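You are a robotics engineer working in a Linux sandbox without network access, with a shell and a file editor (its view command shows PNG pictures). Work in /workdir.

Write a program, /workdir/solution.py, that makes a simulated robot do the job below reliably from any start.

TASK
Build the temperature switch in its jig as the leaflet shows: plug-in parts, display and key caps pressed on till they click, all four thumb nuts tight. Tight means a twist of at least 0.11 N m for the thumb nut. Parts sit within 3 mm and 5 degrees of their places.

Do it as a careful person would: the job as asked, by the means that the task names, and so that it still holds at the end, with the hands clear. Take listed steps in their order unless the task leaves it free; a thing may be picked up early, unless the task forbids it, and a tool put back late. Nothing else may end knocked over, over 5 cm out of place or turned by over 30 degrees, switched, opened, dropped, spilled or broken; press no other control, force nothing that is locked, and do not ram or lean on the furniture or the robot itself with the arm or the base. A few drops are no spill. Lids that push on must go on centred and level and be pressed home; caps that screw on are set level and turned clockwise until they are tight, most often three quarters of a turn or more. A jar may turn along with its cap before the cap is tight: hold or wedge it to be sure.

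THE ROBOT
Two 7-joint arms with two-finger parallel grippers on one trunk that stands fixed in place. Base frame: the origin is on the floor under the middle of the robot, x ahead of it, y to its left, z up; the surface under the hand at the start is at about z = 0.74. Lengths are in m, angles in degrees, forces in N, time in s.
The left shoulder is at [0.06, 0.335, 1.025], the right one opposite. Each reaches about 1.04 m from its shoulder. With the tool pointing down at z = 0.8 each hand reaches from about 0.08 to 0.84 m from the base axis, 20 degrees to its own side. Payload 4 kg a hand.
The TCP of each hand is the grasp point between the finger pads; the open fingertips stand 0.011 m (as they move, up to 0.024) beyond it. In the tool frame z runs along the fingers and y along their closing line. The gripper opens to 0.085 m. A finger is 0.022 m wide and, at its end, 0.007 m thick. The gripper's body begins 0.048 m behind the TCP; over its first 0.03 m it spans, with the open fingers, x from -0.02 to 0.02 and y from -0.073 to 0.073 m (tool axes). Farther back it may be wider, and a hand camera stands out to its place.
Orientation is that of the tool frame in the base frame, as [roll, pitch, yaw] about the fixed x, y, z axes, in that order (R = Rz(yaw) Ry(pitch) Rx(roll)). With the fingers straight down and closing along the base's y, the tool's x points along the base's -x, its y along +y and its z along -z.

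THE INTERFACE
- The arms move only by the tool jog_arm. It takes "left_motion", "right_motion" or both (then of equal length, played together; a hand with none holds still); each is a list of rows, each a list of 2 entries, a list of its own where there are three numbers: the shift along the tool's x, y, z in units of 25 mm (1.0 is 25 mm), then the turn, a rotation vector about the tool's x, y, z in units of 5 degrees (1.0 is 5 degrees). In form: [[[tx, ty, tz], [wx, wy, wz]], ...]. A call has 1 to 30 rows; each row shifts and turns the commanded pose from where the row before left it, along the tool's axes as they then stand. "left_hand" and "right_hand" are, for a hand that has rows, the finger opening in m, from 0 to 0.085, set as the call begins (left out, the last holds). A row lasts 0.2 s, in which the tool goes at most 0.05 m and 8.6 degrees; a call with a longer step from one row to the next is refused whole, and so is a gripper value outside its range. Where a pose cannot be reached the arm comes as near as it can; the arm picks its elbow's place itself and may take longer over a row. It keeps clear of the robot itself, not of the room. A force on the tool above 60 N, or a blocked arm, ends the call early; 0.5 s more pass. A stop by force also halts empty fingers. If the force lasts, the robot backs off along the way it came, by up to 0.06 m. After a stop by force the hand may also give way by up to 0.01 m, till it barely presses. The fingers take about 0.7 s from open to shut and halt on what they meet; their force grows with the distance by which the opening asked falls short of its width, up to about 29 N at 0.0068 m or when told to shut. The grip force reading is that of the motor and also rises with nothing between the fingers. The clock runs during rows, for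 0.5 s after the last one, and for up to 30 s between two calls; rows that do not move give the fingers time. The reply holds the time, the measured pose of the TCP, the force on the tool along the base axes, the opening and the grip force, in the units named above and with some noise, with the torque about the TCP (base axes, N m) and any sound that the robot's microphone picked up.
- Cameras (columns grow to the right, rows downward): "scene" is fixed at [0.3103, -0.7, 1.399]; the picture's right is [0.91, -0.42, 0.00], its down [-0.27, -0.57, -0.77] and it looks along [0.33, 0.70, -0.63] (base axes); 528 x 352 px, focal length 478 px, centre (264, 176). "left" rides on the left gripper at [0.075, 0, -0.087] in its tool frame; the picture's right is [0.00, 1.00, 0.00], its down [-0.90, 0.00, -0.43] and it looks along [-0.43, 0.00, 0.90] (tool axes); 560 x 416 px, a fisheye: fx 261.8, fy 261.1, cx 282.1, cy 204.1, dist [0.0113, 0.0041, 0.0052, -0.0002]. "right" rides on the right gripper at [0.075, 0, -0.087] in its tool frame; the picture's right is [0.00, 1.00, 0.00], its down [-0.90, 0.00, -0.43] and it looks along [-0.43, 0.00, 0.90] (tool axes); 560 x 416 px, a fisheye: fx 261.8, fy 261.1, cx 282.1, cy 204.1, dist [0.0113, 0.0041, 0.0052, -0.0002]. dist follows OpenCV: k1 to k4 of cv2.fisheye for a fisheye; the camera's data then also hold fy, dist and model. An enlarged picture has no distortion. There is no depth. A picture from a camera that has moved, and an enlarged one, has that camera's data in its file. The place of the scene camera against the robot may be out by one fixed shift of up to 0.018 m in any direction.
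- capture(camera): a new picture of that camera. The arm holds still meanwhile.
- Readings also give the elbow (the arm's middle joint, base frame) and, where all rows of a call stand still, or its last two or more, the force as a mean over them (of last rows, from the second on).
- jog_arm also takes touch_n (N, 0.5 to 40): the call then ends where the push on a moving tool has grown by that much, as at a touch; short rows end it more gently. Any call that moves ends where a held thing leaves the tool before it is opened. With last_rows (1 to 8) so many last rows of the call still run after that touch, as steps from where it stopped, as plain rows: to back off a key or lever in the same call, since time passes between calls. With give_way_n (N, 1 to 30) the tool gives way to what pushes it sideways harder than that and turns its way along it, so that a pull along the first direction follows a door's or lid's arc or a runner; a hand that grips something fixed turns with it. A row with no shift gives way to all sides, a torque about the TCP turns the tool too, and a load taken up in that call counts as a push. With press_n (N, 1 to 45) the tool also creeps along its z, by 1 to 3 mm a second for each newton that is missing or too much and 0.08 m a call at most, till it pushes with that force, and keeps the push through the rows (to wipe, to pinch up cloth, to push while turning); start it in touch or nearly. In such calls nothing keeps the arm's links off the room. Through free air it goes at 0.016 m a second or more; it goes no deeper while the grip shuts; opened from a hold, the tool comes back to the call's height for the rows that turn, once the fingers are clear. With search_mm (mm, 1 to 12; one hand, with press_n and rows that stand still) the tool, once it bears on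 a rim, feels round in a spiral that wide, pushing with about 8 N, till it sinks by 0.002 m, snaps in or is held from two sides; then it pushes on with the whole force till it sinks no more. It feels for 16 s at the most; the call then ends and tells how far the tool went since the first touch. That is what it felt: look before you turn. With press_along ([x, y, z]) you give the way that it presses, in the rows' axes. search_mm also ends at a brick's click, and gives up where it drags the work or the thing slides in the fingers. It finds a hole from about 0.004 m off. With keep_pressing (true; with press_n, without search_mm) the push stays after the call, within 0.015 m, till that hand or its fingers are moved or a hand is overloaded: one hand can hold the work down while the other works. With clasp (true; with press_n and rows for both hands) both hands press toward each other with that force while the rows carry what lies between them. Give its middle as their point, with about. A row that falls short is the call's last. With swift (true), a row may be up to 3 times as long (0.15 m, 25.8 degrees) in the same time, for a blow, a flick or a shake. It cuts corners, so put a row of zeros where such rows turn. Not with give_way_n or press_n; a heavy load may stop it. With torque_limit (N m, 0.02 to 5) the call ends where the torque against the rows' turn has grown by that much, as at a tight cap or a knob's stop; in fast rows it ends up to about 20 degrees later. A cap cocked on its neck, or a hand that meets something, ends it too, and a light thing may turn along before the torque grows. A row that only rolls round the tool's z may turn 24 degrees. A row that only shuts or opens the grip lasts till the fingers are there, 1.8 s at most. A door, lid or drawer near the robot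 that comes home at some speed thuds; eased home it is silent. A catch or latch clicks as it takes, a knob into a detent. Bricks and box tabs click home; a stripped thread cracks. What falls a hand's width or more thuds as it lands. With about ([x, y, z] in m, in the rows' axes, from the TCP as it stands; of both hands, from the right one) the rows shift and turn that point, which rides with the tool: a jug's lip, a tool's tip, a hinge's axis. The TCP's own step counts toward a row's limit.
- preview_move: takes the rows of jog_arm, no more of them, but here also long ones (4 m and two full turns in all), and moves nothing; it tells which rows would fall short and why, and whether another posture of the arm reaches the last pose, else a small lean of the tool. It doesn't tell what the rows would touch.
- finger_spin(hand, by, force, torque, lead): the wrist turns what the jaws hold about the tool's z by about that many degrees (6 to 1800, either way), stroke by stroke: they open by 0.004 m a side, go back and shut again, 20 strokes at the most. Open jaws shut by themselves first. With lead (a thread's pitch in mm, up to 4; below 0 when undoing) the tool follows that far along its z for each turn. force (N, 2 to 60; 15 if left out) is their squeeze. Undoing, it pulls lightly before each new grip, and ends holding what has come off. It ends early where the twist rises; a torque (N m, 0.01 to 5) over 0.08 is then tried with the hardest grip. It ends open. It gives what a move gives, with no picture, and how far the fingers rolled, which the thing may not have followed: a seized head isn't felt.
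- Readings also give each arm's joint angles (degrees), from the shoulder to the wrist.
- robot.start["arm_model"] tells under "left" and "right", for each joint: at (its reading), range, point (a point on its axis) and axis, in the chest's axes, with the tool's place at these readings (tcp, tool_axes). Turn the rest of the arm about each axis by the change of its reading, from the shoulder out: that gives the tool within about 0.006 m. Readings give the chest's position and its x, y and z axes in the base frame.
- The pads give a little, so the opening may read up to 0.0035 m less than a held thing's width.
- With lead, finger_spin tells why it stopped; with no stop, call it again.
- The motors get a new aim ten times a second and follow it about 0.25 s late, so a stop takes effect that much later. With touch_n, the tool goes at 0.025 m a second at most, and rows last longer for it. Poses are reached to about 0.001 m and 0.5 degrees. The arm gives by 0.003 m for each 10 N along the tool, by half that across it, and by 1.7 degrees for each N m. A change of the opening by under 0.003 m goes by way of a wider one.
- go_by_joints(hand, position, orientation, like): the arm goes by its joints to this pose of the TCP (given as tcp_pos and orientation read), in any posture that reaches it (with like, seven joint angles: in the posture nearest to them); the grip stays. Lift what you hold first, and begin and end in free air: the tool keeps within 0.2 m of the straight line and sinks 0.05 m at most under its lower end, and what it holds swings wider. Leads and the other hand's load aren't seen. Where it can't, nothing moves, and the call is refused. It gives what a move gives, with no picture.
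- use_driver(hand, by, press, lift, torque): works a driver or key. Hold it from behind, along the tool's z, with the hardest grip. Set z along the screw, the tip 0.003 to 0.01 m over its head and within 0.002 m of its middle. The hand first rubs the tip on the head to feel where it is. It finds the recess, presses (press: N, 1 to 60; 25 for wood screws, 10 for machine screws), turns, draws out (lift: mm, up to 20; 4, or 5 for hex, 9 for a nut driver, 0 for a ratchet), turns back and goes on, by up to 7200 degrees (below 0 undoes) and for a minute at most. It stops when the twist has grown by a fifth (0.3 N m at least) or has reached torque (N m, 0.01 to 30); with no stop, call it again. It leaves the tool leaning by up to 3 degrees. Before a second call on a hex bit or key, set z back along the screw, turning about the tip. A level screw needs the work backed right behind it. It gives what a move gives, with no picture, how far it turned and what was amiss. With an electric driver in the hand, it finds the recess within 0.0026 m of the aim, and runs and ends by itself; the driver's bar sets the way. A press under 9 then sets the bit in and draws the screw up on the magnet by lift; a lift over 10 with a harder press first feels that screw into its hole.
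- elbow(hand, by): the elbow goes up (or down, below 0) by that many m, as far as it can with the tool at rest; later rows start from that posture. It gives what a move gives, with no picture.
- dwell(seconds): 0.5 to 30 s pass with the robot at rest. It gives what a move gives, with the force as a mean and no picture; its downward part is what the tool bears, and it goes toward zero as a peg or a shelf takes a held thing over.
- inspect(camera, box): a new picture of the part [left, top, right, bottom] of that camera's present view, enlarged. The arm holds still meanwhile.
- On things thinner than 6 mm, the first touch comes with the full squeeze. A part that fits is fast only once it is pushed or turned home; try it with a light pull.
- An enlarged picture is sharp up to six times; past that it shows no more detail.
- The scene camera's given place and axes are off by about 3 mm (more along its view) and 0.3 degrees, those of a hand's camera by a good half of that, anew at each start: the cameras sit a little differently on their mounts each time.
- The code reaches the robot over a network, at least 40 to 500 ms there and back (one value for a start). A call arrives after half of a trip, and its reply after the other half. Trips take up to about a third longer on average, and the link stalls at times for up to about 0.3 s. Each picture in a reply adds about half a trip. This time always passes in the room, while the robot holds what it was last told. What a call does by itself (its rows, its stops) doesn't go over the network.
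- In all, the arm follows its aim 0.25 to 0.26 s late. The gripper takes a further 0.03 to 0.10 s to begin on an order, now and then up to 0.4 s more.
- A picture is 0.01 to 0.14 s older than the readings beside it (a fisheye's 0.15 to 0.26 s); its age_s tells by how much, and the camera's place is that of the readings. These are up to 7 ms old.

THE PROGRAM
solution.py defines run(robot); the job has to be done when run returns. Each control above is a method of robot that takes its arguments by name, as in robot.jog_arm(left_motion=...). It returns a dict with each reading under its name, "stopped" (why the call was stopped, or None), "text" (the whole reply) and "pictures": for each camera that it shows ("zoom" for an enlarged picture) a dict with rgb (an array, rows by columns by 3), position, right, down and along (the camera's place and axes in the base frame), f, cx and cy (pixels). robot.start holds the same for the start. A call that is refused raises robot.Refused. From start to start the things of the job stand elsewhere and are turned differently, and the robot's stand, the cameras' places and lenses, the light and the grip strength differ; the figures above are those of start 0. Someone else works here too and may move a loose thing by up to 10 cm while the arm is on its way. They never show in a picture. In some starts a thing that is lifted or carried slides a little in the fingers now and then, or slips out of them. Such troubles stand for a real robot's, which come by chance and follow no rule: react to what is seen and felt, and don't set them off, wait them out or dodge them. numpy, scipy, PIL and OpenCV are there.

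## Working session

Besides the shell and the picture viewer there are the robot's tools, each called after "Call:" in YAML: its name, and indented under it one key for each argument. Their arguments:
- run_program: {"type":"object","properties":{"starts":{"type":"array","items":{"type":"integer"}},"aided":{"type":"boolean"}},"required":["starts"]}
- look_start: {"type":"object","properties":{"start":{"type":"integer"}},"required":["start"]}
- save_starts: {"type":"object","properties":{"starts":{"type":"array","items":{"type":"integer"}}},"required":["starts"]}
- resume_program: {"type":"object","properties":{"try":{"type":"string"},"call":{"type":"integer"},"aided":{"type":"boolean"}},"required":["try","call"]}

Start 0 reads:
t: 0.0
left_tcp_pos: [0.5204, 0.1566, 1.0261]
left_orientation: [-180.0, 0.0, -180.0]
left_ft_force: [-0.2, 0.2, -0.3]
left_torque: [-0.01, -0.01, -0.01]
left_opening: 0.085
left_grip_force: 0.1
left_joint angles: [-2.6, 31.4, -40.2, 75.3, 19.9, 80.4, 143.3]
left_elbow: [0.2761, 0.349, 1.3873]
right_tcp_pos: [0.4931, -0.2289, 1.0698]
right_orientation: [180.0, 0.1, 180.0]
right_ft_force: [-0.2, -0.5, -0.7]
right_torque: [-0.01, 0.01, -0.01]
right_opening: 0.0854
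right_grip_force: 0.1
right_joint angles: [-24.7, 30.8, -64.6, 78.3, 27.6, 87.5, 142.4]
right_elbow: [0.2478, -0.4264, 1.3891]
chest position: [-0.0, 0.0, 1.0248]
chest axes: [[1.0, 0.0004, 0.0], [-0.0004, 1.0, 0.0], [0.0, 0.0, 1.0]]
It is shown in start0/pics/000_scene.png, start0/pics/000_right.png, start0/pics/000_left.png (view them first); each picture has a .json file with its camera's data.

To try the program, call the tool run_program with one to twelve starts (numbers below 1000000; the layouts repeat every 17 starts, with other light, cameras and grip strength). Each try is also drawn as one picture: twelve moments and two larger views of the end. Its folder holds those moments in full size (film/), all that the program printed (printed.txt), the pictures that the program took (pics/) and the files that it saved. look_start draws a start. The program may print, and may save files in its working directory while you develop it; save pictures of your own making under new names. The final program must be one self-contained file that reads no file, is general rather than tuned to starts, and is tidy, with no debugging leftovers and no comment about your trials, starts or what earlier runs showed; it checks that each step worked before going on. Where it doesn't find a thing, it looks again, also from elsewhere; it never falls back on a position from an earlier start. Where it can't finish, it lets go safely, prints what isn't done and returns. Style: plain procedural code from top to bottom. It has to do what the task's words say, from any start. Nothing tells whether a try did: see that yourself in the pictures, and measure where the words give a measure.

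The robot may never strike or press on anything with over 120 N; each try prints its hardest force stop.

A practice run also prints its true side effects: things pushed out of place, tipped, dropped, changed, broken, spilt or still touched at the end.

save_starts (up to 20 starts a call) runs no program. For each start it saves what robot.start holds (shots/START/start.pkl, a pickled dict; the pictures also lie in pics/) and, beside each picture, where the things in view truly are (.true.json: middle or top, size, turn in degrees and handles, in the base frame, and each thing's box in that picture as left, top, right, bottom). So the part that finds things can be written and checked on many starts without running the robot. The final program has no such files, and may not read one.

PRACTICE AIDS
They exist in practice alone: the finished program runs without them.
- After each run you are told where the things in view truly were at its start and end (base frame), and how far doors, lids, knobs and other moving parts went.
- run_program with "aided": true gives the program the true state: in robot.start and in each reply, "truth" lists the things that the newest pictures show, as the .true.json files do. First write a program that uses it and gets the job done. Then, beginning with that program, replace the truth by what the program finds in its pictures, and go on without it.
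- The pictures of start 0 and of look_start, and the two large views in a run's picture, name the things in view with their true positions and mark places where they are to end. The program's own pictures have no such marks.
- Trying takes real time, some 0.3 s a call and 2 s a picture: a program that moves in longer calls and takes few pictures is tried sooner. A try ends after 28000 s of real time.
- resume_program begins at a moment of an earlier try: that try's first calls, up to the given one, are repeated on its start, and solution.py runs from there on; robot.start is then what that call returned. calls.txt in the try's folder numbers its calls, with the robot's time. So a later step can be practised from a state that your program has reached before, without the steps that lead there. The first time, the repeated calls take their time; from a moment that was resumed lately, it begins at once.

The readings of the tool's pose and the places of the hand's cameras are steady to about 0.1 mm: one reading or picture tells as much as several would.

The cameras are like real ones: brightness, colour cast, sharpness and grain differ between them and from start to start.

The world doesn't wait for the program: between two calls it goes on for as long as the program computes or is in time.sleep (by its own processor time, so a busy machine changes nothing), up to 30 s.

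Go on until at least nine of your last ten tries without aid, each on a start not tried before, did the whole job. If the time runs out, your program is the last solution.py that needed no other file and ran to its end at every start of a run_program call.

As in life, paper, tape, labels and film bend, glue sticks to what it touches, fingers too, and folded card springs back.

```bash
cd /workdir; ls -laR . | head -50; for f in start0/pics/*.json; do echo $f; cat $f; echo; done; nproc; free -g; python3 -c "import cv2, scipy, numpy; print(cv2.__version__, scipy.__version__, numpy.__version__)"
```

```text
.:
total 16
drwxr-xr-x  4 agent agent 4096 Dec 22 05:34 .
drwxr-xr-x 22 root  root  4096 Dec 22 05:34 ..
drwxr-xr-x  2 agent agent 4096 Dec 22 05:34 pics
drwxr-xr-x  3 agent agent 4096 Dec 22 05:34 start0

./pics:
total 8
drwxr-xr-x 2 agent agent 4096 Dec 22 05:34 .
drwxr-xr-x 4 agent agent 4096 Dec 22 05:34 ..

./start0:
total 12
drwxr-xr-x 3 agent agent 4096 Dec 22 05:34 .
drwxr-xr-x 4 agent agent 4096 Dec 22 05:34 ..
drwxr-xr-x 2 agent agent 4096 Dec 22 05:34 pics

./start0/pics:
total 944
drwxr-xr-x 2 agent agent   4096 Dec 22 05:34 .
drwxr-xr-x 3 agent agent   4096 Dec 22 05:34 ..
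-rw-r--r-- 1 agent agent    271 Jan  1  1970 000_left.json
-rw-r--r-- 1 agent agent 320659 Jan  1  1970 000_left.png
-rw-r--r-- 1 agent agent    271 Jan  1  1970 000_right.json
-rw-r--r-- 1 agent agent 306470 Jan  1  1970 000_right.png
-rw-r--r-- 1 agent agent    195 Jan  1  1970 000_scene.json
-rw-r--r-- 1 agent agent 315376 Jan  1  1970 000_scene.png
start0/pics/000_left.json
{"position": [0.4452, 0.1567, 1.1127], "right": [-0.001, 1.0, -0.0005], "down": [0.9028, 0.0012, 0.4301], "along": [0.4301, 0.0001, -0.9028], "f": 261.8, "cx": 282.1, "cy": 204.1, "fy": 261.1, "dist": [0.0113, 0.0041, 0.0052, -0.0002], "model": "fisheye", "age_s": 0.253}
start0/pics/000_right.json
{"position": [0.4177, -0.2297, 1.156], "right": [-0.0004, 1.0, 0.0005], "down": [0.9022, 0.0001, 0.4313], "along": [0.4313, 0.0006, -0.9022], "f": 261.8, "cx": 282.1, "cy": 204.1, "fy": 261.1, "dist": [0.0113, 0.0041, 0.0052, -0.0002], "model": "fisheye", "age_s": 0.191}
start0/pics/000_scene.json
{"position": [0.3103, -0.7, 1.399], "right": [0.9066, -0.4219, 0.0], "down": [-0.2672, -0.5743, -0.7738], "along": [0.3265, 0.7016, -0.6334], "f": 477.8, "cx": 264.0, "cy": 176.0, "age_s": 0.037}
2
               total        used        free      shared  buff/cache   available
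Mem:               3           0           3           0           0           3
Swap:              0           0           0
4.12.0 1.16.1 2.3.5
```

View /workdir/start0/pics/000_scene.png

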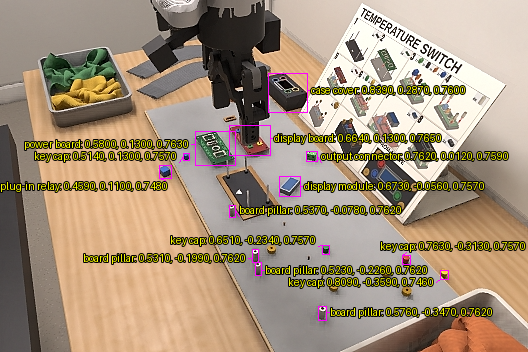

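View /workdir/start0/pics/000_right.png

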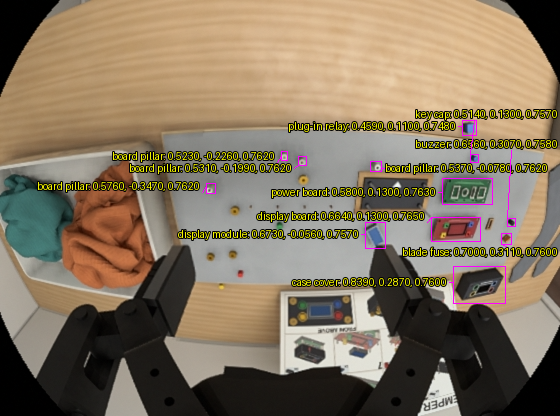

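View /workdir/start0/pics/000_left.png

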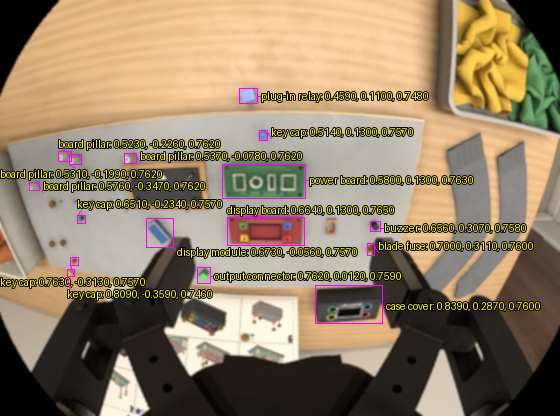

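Call:
save_starts:
  starts: [0,1,2,3,4,5,6,7,8,9,10,11,12,13,14,15,16]

```text
shots/0: start.pkl, pics/000_scene.true.json, pics/000_right.true.json, pics/000_left.true.json
shots/1: start.pkl, pics/000_scene.true.json, pics/000_right.true.json, pics/000_left.true.json
shots/2: start.pkl, pics/000_scene.true.json, pics/000_right.true.json, pics/000_left.true.json
shots/3: start.pkl, pics/000_scene.true.json, pics/000_right.true.json, pics/000_left.true.json
shots/4: start.pkl, pics/000_scene.true.json, pics/000_right.true.json, pics/000_left.true.json
shots/5: start.pkl, pics/000_scene.true.json, pics/000_right.true.json, pics/000_left.true.json
shots/6: start.pkl, pics/000_scene.true.json, pics/000_right.true.json, pics/000_left.true.json
shots/7: start.pkl, pics/000_scene.true.json, pics/000_right.true.json, pics/000_left.true.json
shots/8: start.pkl, pics/000_scene.true.json, pics/000_right.true.json, pics/000_left.true.json
shots/9: start.pkl, pics/000_scene.true.json, pics/000_right.true.json, pics/000_left.true.json
shots/10: start.pkl, pics/000_scene.true.json, pics/000_right.true.json, pics/000_left.true.json
shots/11: start.pkl, pics/000_scene.true.json, pics/000_right.true.json, pics/000_left.true.json
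shots/12: start.pkl, pics/000_scene.true.json, pics/000_right.true.json, pics/000_left.true.json
shots/13: start.pkl, pics/000_scene.true.json, pics/000_right.true.json, pics/000_left.true.json
shots/14: start.pkl, pics/000_scene.true.json, pics/000_right.true.json, pics/000_left.true.json
shots/15: start.pkl, pics/000_scene.true.json, pics/000_right.true.json, pics/000_left.true.json
shots/16: start.pkl, pics/000_scene.true.json, pics/000_right.true.json, pics/000_left.true.json
```

```bash
cd /workdir; cat > solution.py <<'E'
import numpy as np, pickle
def run(robot):
    s = robot.start
    print({k:(v if k not in('pictures',) else list(v)) for k,v in s.items()})
    for box in [[340,0,510,113],[340,60,510,173],[340,120,510,233],[180,110,330,210],[200,160,350,260]]:
        r = robot.inspect(camera='scene', box=box)
        print(r['text'])
        print({k:(v.shape if k=='rgb' else v) for k,v in r['pictures']['zoom'].items()})
E
```

```text
(no output)
```

Call:
run_program:
  starts: [0]
  aided: true

```text
start 0: the program ran to its end; ended at 0 s after 5 calls; force stops 0; side effects: none; picture: runs/002_start0/film.png
truly, at the start (base frame, m): power board middle [0.58, 0.13, 0.763], turned -90.0 degrees; board pillar middle [0.523, -0.226, 0.762], turned 101.0 degrees; board pillar middle [0.531, -0.199, 0.762], turned -62.0 degrees; board pillar middle [0.537, -0.078, 0.762], turned -109.0 degrees; board pillar middle [0.576, -0.347, 0.762], turned 176.0 degrees; display board middle [0.664, 0.13, 0.765], turned -90.0 degrees; case cover middle [0.839, 0.287, 0.76], turned -89.0 degrees; plug-in relay middle [0.459, 0.11, 0.748], turned -15.0 degrees; blade fuse middle [0.7, 0.311, 0.76], turned -140.0 degrees; buzzer middle [0.656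, 0.307, 0.758], turned 50.0 degrees; output connector middle [0.762, 0.012, 0.759], turned -133.0 degrees; display module middle [0.673, -0.056, 0.757], turned -148.0 degrees; key cap middle [0.763, -0.313, 0.757], turned 161.0 degrees; key cap middle [0.514, 0.13, 0.757], turned 160.0 degrees; key cap middle [0.809, -0.359, 0.746], turned -108.0 degrees; key cap middle [0.651, -0.234, 0.757], turned -139.0 degrees
truly, at the end (base frame, m): power board middle [0.58, 0.13, 0.763], turned -90.0 degrees; board pillar middle [0.523, -0.226, 0.762], turned 101.0 degrees; board pillar middle [0.531, -0.199, 0.762], turned -62.0 degrees; board pillar middle [0.537, -0.078, 0.762], turned -109.0 degrees; board pillar middle [0.576, -0.347, 0.762], turned 176.0 degrees; display board middle [0.664, 0.13, 0.765], turned -90.0 degrees; case cover middle [0.839, 0.287, 0.76], turned -89.0 degrees; plug-in relay middle [0.459, 0.11, 0.748], turned -15.0 degrees; blade fuse middle [0.7, 0.311, 0.76], turned -140.0 degrees; buzzer middle [0.656, 0.307, 0.758], turned 50.0 degrees; output connector middle [0.762, 0.012, 0.759], turned -133.0 degrees; display module middle [0.673, -0.056, 0.757], turned -148.0 degrees; key cap middle [0.763, -0.313, 0.757], turned 161.0 degrees; key cap middle [0.514, 0.13, 0.757], turned 160.0 degrees; key cap middle [0.809, -0.359, 0.746], turned -108.0 degrees; key cap middle [0.651, -0.234, 0.757], turned -139.0 degrees
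24, -0.0001], [0.0, -0.0001, -1.0]], 'slides': [False, False, False, False, False, False, False], 'tcp': [0.5203, 0.1565, 0.0012], 'tool_axes': [[-1.0, -0.0004, 0.0], [-0.0004, 1.0, -0.0001], [0.0, -0.0001, -1.0]]}, 'right': {'at': [-24.68, 30.78, -64.6, 78.33, 27.56, 87.55, 142.36], 'range': [[-175.0, 175.0], [-126.0, 126.0], [-175.0, 175.0], [2.0, 145.0], [-175.0, 175.0], [-117.0, 117.0], [-175.0, 175.0]], 'point': [[0.06, -0.33, -0.1284], [0.0578, -0.3349, 0.0], [0.1529, -0.3856, 0.1807], [0.2474, -0.426, 0.3644], [0.409, -0.2943, 0.3588], [0.4927, -0.2296, 0.3544], [0.4928, -0.2293, 0.187]], 'axis': [[0.0, 0.0, 1.0], [0.4175, 0.9087, 0.0], [-0.465, 0.2137, -0.8591], [-0.5261, 0.7138, 0.4623], [-0.7913, -0.61, 0.0413], [-0.6105, 0.792, -0.0001], [-0.0012, -0.0008, 1.0]], 'slides': [False, False, False, False, False, False, False], 'tcp': [0.493, -0.2292, 0.0449], 'tool_axes': [[-1.0, 0.0002, -0.0012], [0.0002, 1.0, 0.0008], [0.0012, 0.0008, -1.0]]}}}
3.11 times; it has an f, cx and cy of its own
{'position': array([ 0.3103, -0.7   ,  1.399 ]), 'right': array([ 0.9066, -0.4219,  0.    ]), 'down': array([-0.2672, -0.5743, -0.7738]), 'along': array([ 0.3265,  0.7016, -0.6334]), 'f': 1483.9, 'cx': -236.0, 'cy': 546.6, 'age_s': 0.044, 'rgb': (352, 528, 3)}
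3.11 times; it has an f, cx and cy of its own
{'position': array([ 0.3103, -0.7   ,  1.399 ]), 'right': array([ 0.9066, -0.4219,  0.    ]), 'down': array([-0.2672, -0.5743, -0.7738]), 'along': array([ 0.3265,  0.7016, -0.6334]), 'f': 1483.9, 'cx': -236.0, 'cy': 360.8, 'age_s': 0.024, 'rgb': (352, 528, 3)}
3.11 times; it has an f, cx and cy of its own
{'position': array([ 0.3103, -0.7   ,  1.399 ]), 'right': array([ 0.9066, -0.4219,  0.    ]), 'down': array([-0.2672, -0.5743, -0.7738]), 'along': array([ 0.3265,  0.7016, -0.6334]), 'f': 1483.9, 'cx': -236.0, 'cy': 174.4, 'age_s': 0.027, 'rgb': (352, 528, 3)}
3.52 times; it has an f, cx and cy of its own
{'position': array([ 0.3103, -0.7   ,  1.399 ]), 'right': array([ 0.9066, -0.4219,  0.    ]), 'down': array([-0.2672, -0.5743, -0.7738]), 'along': array([ 0.3265,  0.7016, -0.6334]), 'f': 1681.8, 'cx': 295.7, 'cy': 232.3, 'age_s': 0.017, 'rgb': (352, 528, 3)}
3.52 times; it has an f, cx and cy of its own
{'position': array([ 0.3103, -0.7   ,  1.399 ]), 'right': array([ 0.9066, -0.4219,  0.    ]), 'down': array([-0.2672, -0.5743, -0.7738]), 'along': array([ 0.3265,  0.7016, -0.6334]), 'f': 1681.8, 'cx': 225.3, 'cy': 56.3, 'age_s': 0.021, 'rgb': (352, 528, 3)}
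```

```bash
cd /workdir; ls -R runs | head -50; cat runs/002_start0/printed.txt | head -c 5000; echo; cat shots/0/pics/000_scene.true.json; cat runs/002_start0/calls.txt
```

```text
runs:
002_start0

runs/002_start0:
calls.txt
film
film.png
pics
printed.txt
solution.py

runs/002_start0/film:
00_0s.png
01_0s.png
02_0s.png
03_0s.png
04_0s.png
05_0s.png
06_0s.png
07_0s.png
08_0s.png
09_0s.png
10_0s.png
11_0s.png

runs/002_start0/pics:
000_left.json
000_left.png
000_right.json
000_right.png
000_scene.json
000_scene.png
001_zoom.json
001_zoom.png
002_zoom.json
002_zoom.png
003_zoom.json
003_zoom.png
004_zoom.json
004_zoom.png
005_zoom.json
005_zoom.png
{'stopped': None, 'text': 't: 0.0\nleft_tcp_pos: [0.5204, 0.1566, 1.0261]\nleft_orientation: [-180.0, 0.0, -180.0]\nleft_ft_force: [-0.2, 0.2, -0.3]\nleft_torque: [-0.01, -0.01, -0.01]\nleft_opening: 0.085\nleft_grip_force: 0.1\nleft_joint angles: [-2.6, 31.4, -40.2, 75.3, 19.9, 80.4, 143.3]\nleft_elbow: [0.2761, 0.349, 1.3873]\nright_tcp_pos: [0.4931, -0.2289, 1.0698]\nright_orientation: [180.0, 0.1, 180.0]\nright_ft_force: [-0.2, -0.5, -0.7]\nright_torque: [-0.01, 0.01, -0.01]\nright_opening: 0.0854\nright_grip_force: 0.1\nright_joint angles: [-24.7, 30.8, -64.6, 78.3, 27.6, 87.5, 142.4]\nright_elbow: [0.2478, -0.4264, 1.3891]\nchest position: [-0.0, 0.0, 1.0248]\nchest axes: [[1.0, 0.0004, 0.0], [-0.0004, 1.0, 0.0], [0.0, 0.0, 1.0]]', 't': 0.0, 'left_tcp_pos': [0.5204, 0.1566, 1.0261], 'left_orientation': [-180.0, 0.0, -180.0], 'left_ft_force': [-0.2, 0.2, -0.3], 'left_torque': [-0.01, -0.01, -0.01], 'left_opening': 0.085, 'left_grip_force': 0.1, 'left_joint angles': [-2.6, 31.4, -40.2, 75.3, 19.9, 80.4, 143.3], 'left_elbow': [0.2761, 0.349, 1.3873], 'right_tcp_pos': [0.4931, -0.2289, 1.0698], 'right_orientation': [180.0,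 0.1, 180.0], 'right_ft_force': [-0.2, -0.5, -0.7], 'right_torque': [-0.01, 0.01, -0.01], 'right_opening': 0.0854, 'right_grip_force': 0.1, 'right_joint angles': [-24.7, 30.8, -64.6, 78.3, 27.6, 87.5, 142.4], 'right_elbow': [0.2478, -0.4264, 1.3891], 'chest position': [-0.0, 0.0, 1.0248], 'chest axes': [[1.0, 0.0004, 0.0], [-0.0004, 1.0, 0.0], [0.0, 0.0, 1.0]], 'truth': [{'name': 'power board', 'centre': [0.58, 0.13, 0.763], 'size': [0.116, 0.051, 0.007], 'yaw': -90.0, 'tilt': 0, 'foot_top_z': [0.76, 0.767]}, {'name': 'board pillar', 'centre': [0.523, -0.226, 0.762], 'size': [0.01, 0.01, 0.022], 'yaw': 101.0, 'tilt': 0, 'foot_top_z': [0.751, 0.773]}, {'name': 'board pillar', 'centre': [0.531, -0.199, 0.762], 'size': [0.01, 0.01, 0.022], 'yaw': -62.0, 'tilt': 0, 'foot_top_z': [0.751, 0.773]}, {'name': 'board pillar', 'centre': [0.537, -0.078, 0.762], 'size': [0.01, 0.01, 0.022], 'yaw': -109.0, 'tilt': 0, 'foot_top_z': [0.751, 0.773]}, {'name': 'board pillar', 'centre': [0.576, -0.347, 0.762], 'size': [0.01, 0.01, 0.022], 'yaw': 176.0, 'tilt': 0, 'foot_top_z': [0.751, 0.773]}, {'name': 'display board', 'centre': [0.664, 0.13, 0.765], 'size': [0.116, 0.051, 0.009], 'yaw': -90.0, 'tilt': 0, 'foot_top_z': [0.76, 0.769]}, {'name': 'case cover', 'centre': [0.839, 0.287, 0.76], 'size': [0.124, 0.059, 0.041], 'yaw': -89.0, 'tilt': 0, 'foot_top_z': [0.74, 0.781]}, {'name': 'plug-in relay', 'centre': [0.459, 0.11, 0.748], 'size': [0.016, 0.019, 0.017], 'yaw': -15.0, 'tilt': 90, 'foot_top_z': [0.74, 0.755]}, {'name': 'blade fuse', 'centre': [0.7, 0.311, 0.76], 'size': [0.006, 0.019, 0.018], 'yaw': -140.0, 'tilt': 0, 'foot_top_z': [0.751, 0.769]}, {'name': 'buzzer', 'centre': [0.656, 0.307, 0.758], 'size': [0.012, 0.012, 0.015], 'yaw': 50.0, 'tilt': 0, 'foot_top_z': [0.751, 0.766]},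 {'name': 'output connector', 'centre': [0.762, 0.012, 0.759], 'size': [0.012, 0.02, 0.016], 'yaw': -133.0, 'tilt': 0, 'foot_top_z': [0.751, 0.767]}, {'name': 'display module', 'centre': [0.673, -0.056, 0.757], 'size': [0.044, 0.024, 0.012], 'yaw': -148.0, 'tilt': 0, 'foot_top_z': [0.751, 0.762]}, {'name': 'key cap', 'centre': [0.763, -0.313, 0.757], 'size': [0.011, 0.011, 0.012], 'yaw': 161.0, 'tilt': 0, 'foot_top_z': [0.751, 0.763]}, {'name': 'key cap', 'centre': [0.514, 0.13, 0.757], 'size': [0.011, 0.011, 0.012], 'yaw': 160.0, 'tilt': 0, 'foot_top_z': [0.751, 0.763]}, {'name': 'key cap', 'centre': [0.809, -0.359, 0.746], 'size': [0.011, 0.011, 0.012], 'yaw': -108.0, 'tilt': 0, 'foot_top_z': [0.74, 0.752]}, {'name': 'key cap', 'centre': [0.651, -0.234, 0.757], 'size': [0.011, 0.011, 0.012], 'yaw': -139.0, 'tilt': 0, 'foot_top_z': [0.751, 0.763]}], 'pictures': ['scene', 'right', 'left'], 'arm_model': {'left': {'at': [-2.63, 31.4, -40.19, 75.25, 19.94, 80.35, 143.33], 'range': [[-175.0, 175.0], [-126.0, 126.0], [-175.0, 175.0], [2.0, 145.0], [-175.0, 175.0], [-117.0, 117.0], [-175.0, 175.0]], 'point': [[0.06, 0.33, -0.1284], [0.0598, 0.3354, 0.0], [0.169, 0.3468, 0.1796], [0.2752, 0.3468, 0.3613], [0.4368, 0.2191, 0.3285], [0.5205, 0.1567, 0.3107], [0.5203, 0.1565, 0.1433]], 'axis': [[0.0, 0.0, -1.0], [-0.046, 0.9989, 0.0], [0.5205, 0.0239, 0.8535], [0.5152, 0.7884, -0.3362], [0.791, -0.5884, -0.1676], [0.5968, 0.8024, -0.0001], [0.0, -0.0001, -1.0]], 'slides': [False, False, False, False, False, False, False], 'tcp': [0.5203, 0.1565, 0.0012], 'tool_axes': [[-1.0, -0.0004, 0.0], [-0.0004, 1.0, -0.0001], [0.0, -0.0001, -1.0]]}, 'right': {'at': [-24.68, 30.78, -64.6, 78.33, 27.56, 87.55, 142.36], 'range': [[-175.0, 175.0], [-126.0, 126.0], [-175.0, 175.0], [2.0, 145.0], [-175.0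, 175.0], [-117.0, 117.0], [-175.0, 175.0]], 'point': [[0.06, -0.33, -0.1284], [0.0578, -0.3349, 0.0], [0.1529, -0.3856, 0.1807], [0.2474, -0.426, 0.3644], [0.409, -0.2943, 0.3588], [0.4927, -0.2296, 0.3544], [0.4928, -0.2293, 0.187]], 'axis': [[0.0, 
{"time_s": 0.0, "things": [{"name": "power board", "centre": [0.58, 0.13, 0.763], "size": [0.116, 0.051, 0.007], "yaw": -90.0, "tilt": 0, "foot_top_z": [0.76, 0.767], "box": [195, 131, 235, 165]}, {"name": "board pillar", "centre": [0.523, -0.226, 0.762], "size": [0.01, 0.01, 0.022], "yaw": 101.0, "tilt": 0, "foot_top_z": [0.751, 0.773], "box": [255, 262, 261, 275]}, {"name": "board pillar", "centre": [0.531, -0.199, 0.762], "size": [0.01, 0.01, 0.022], "yaw": -62.0, "tilt": 0, "foot_top_z": [0.751, 0.773], "box": [252, 249, 258, 262]}, {"name": "board pillar", "centre": [0.537, -0.078, 0.762], "size": [0.01, 0.01, 0.022], "yaw": -109.0, "tilt": 0, "foot_top_z": [0.751, 0.773], "box": [229, 205, 235, 217]}, {"name": "board pillar", "centre": [0.576, -0.347, 0.762], "size": [0.01, 0.01, 0.022], "yaw": 176.0, "tilt": 0, "foot_top_z": [0.751, 0.773], "box": [318, 306, 326, 320]}, {"name": "display board", "centre": [0.664, 0.13, 0.765], "size": [0.116, 0.051, 0.009], "yaw": -90.0, "tilt": 0, "foot_top_z": [0.76, 0.769], "box": [229, 125, 270, 155]}, {"name": "case cover", "centre": [0.839, 0.287, 0.76], "size": [0.124, 0.059, 0.041], "yaw": -89.0, "tilt": 0, "foot_top_z": [0.74, 0.781], "box": [268, 73, 307, 112]}, {"name": "plug-in relay", "centre": [0.459, 0.11, 0.748], "size": [0.016, 0.019, 0.017], "yaw": -15.0, "tilt": 90, "foot_top_z": [0.74, 0.755], "box": [159, 165, 171, 178]}, {"name": "blade fuse", "centre": [0.7, 0.311, 0.76], "size": [0.006, 0.019, 0.018], "yaw": -140.0, "tilt": 0, "foot_top_z": [0.751, 0.769]}, {"name":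 "buzzer", "centre": [0.656, 0.307, 0.758], "size": [0.012, 0.012, 0.015], "yaw": 50.0, "tilt": 0, "foot_top_z": [0.751, 0.766]}, {"name": "output connector", "centre": [0.762, 0.012, 0.759], "size": [0.012, 0.02, 0.016], "yaw": -133.0, "tilt": 0, "foot_top_z": [0.751, 0.767], "box": [306, 151, 317, 161]}, {"name": "display module", "centre": [0.673, -0.056, 0.757], "size": [0.044, 0.024, 0.012], "yaw": -148.0, "tilt": 0, "foot_top_z": [0.751, 0.762], "box": [279, 176, 300, 196]}, {"name": "key cap", "centre": [0.763, -0.313, 0.757], "size": [0.011, 0.011, 0.012], "yaw": 161.0, "tilt": 0, "foot_top_z": [0.751, 0.763], "box": [402, 255, 410, 264]}, {"name": "key cap", "centre": [0.514, 0.13, 0.757], "size": [0.011, 0.011, 0.012], "yaw": 160.0, "tilt": 0, "foot_top_z": [0.751, 0.763], "box": [183, 153, 189, 160]}, {"name": "key cap", "centre": [0.809, -0.359, 0.746], "size": [0.011, 0.011, 0.012], "yaw": -108.0, "tilt": 0, "foot_top_z": [0.74, 0.752], "box": [440, 270, 448, 279]}, {"name": "key cap", "centre": [0.651, -0.234, 0.757], "size": [0.011, 0.011, 0.012], "yaw": -139.0, "tilt": 0, "foot_top_z": [0.751, 0.763], "box": [322, 245, 329, 254]}]}1 0.0 s inspect
2 0.1 s inspect
3 0.2 s inspect
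4 0.3 s inspect
5 0.3 s inspect
```

View /workdir/runs/002_start0/film.png

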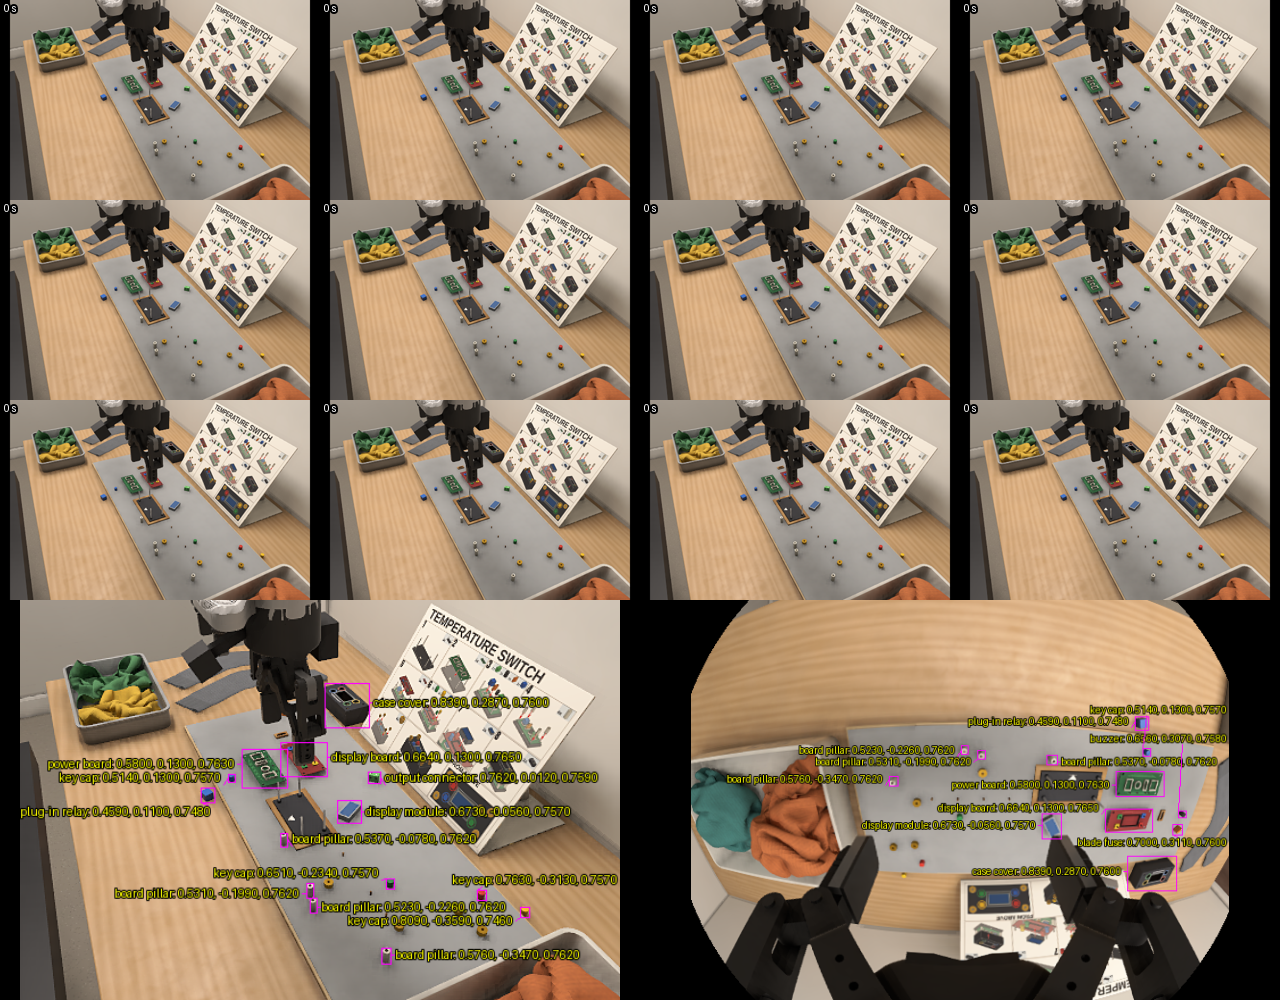

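```bash
cd /workdir; python3 -c "
import cv2, numpy as np
ims=[cv2.imread(f'runs/002_start0/pics/00{i}_zoom.png') for i in range(1,6)]
ims.append(np.zeros_like(ims[0]))
cv2.imwrite('/tmp/a.png', np.hstack([np.vstack(ims[:3]),np.vstack(ims[3:])]))
ims=[cv2.imread(f'shots/{i}/pics/000_scene.png') for i in range(0,17)]
print([i.shape for i in ims])
ims=[cv2.resize(i,(528,352)) for i in ims]
ims.append(np.zeros_like(ims[0]))
cv2.imwrite('/tmp/b.png', np.vstack([np.hstack(ims[i*3:i*3+3]) for i in range(3)]))
cv2.imwrite('/tmp/c.png', np.vstack([np.hstack(ims[i*3:i*3+3]) for i in range(3,6)]))
"
```

```text
[(352, 528, 3), (352, 528, 3), (352, 528, 3), (352, 528, 3), (352, 528, 3), (352, 528, 3), (352, 528, 3), (352, 528, 3), (352, 528, 3), (352, 528, 3), (352, 528, 3), (352, 528, 3), (352, 528, 3), (352, 528, 3), (352, 528, 3), (352, 528, 3), (352, 528, 3)]
```

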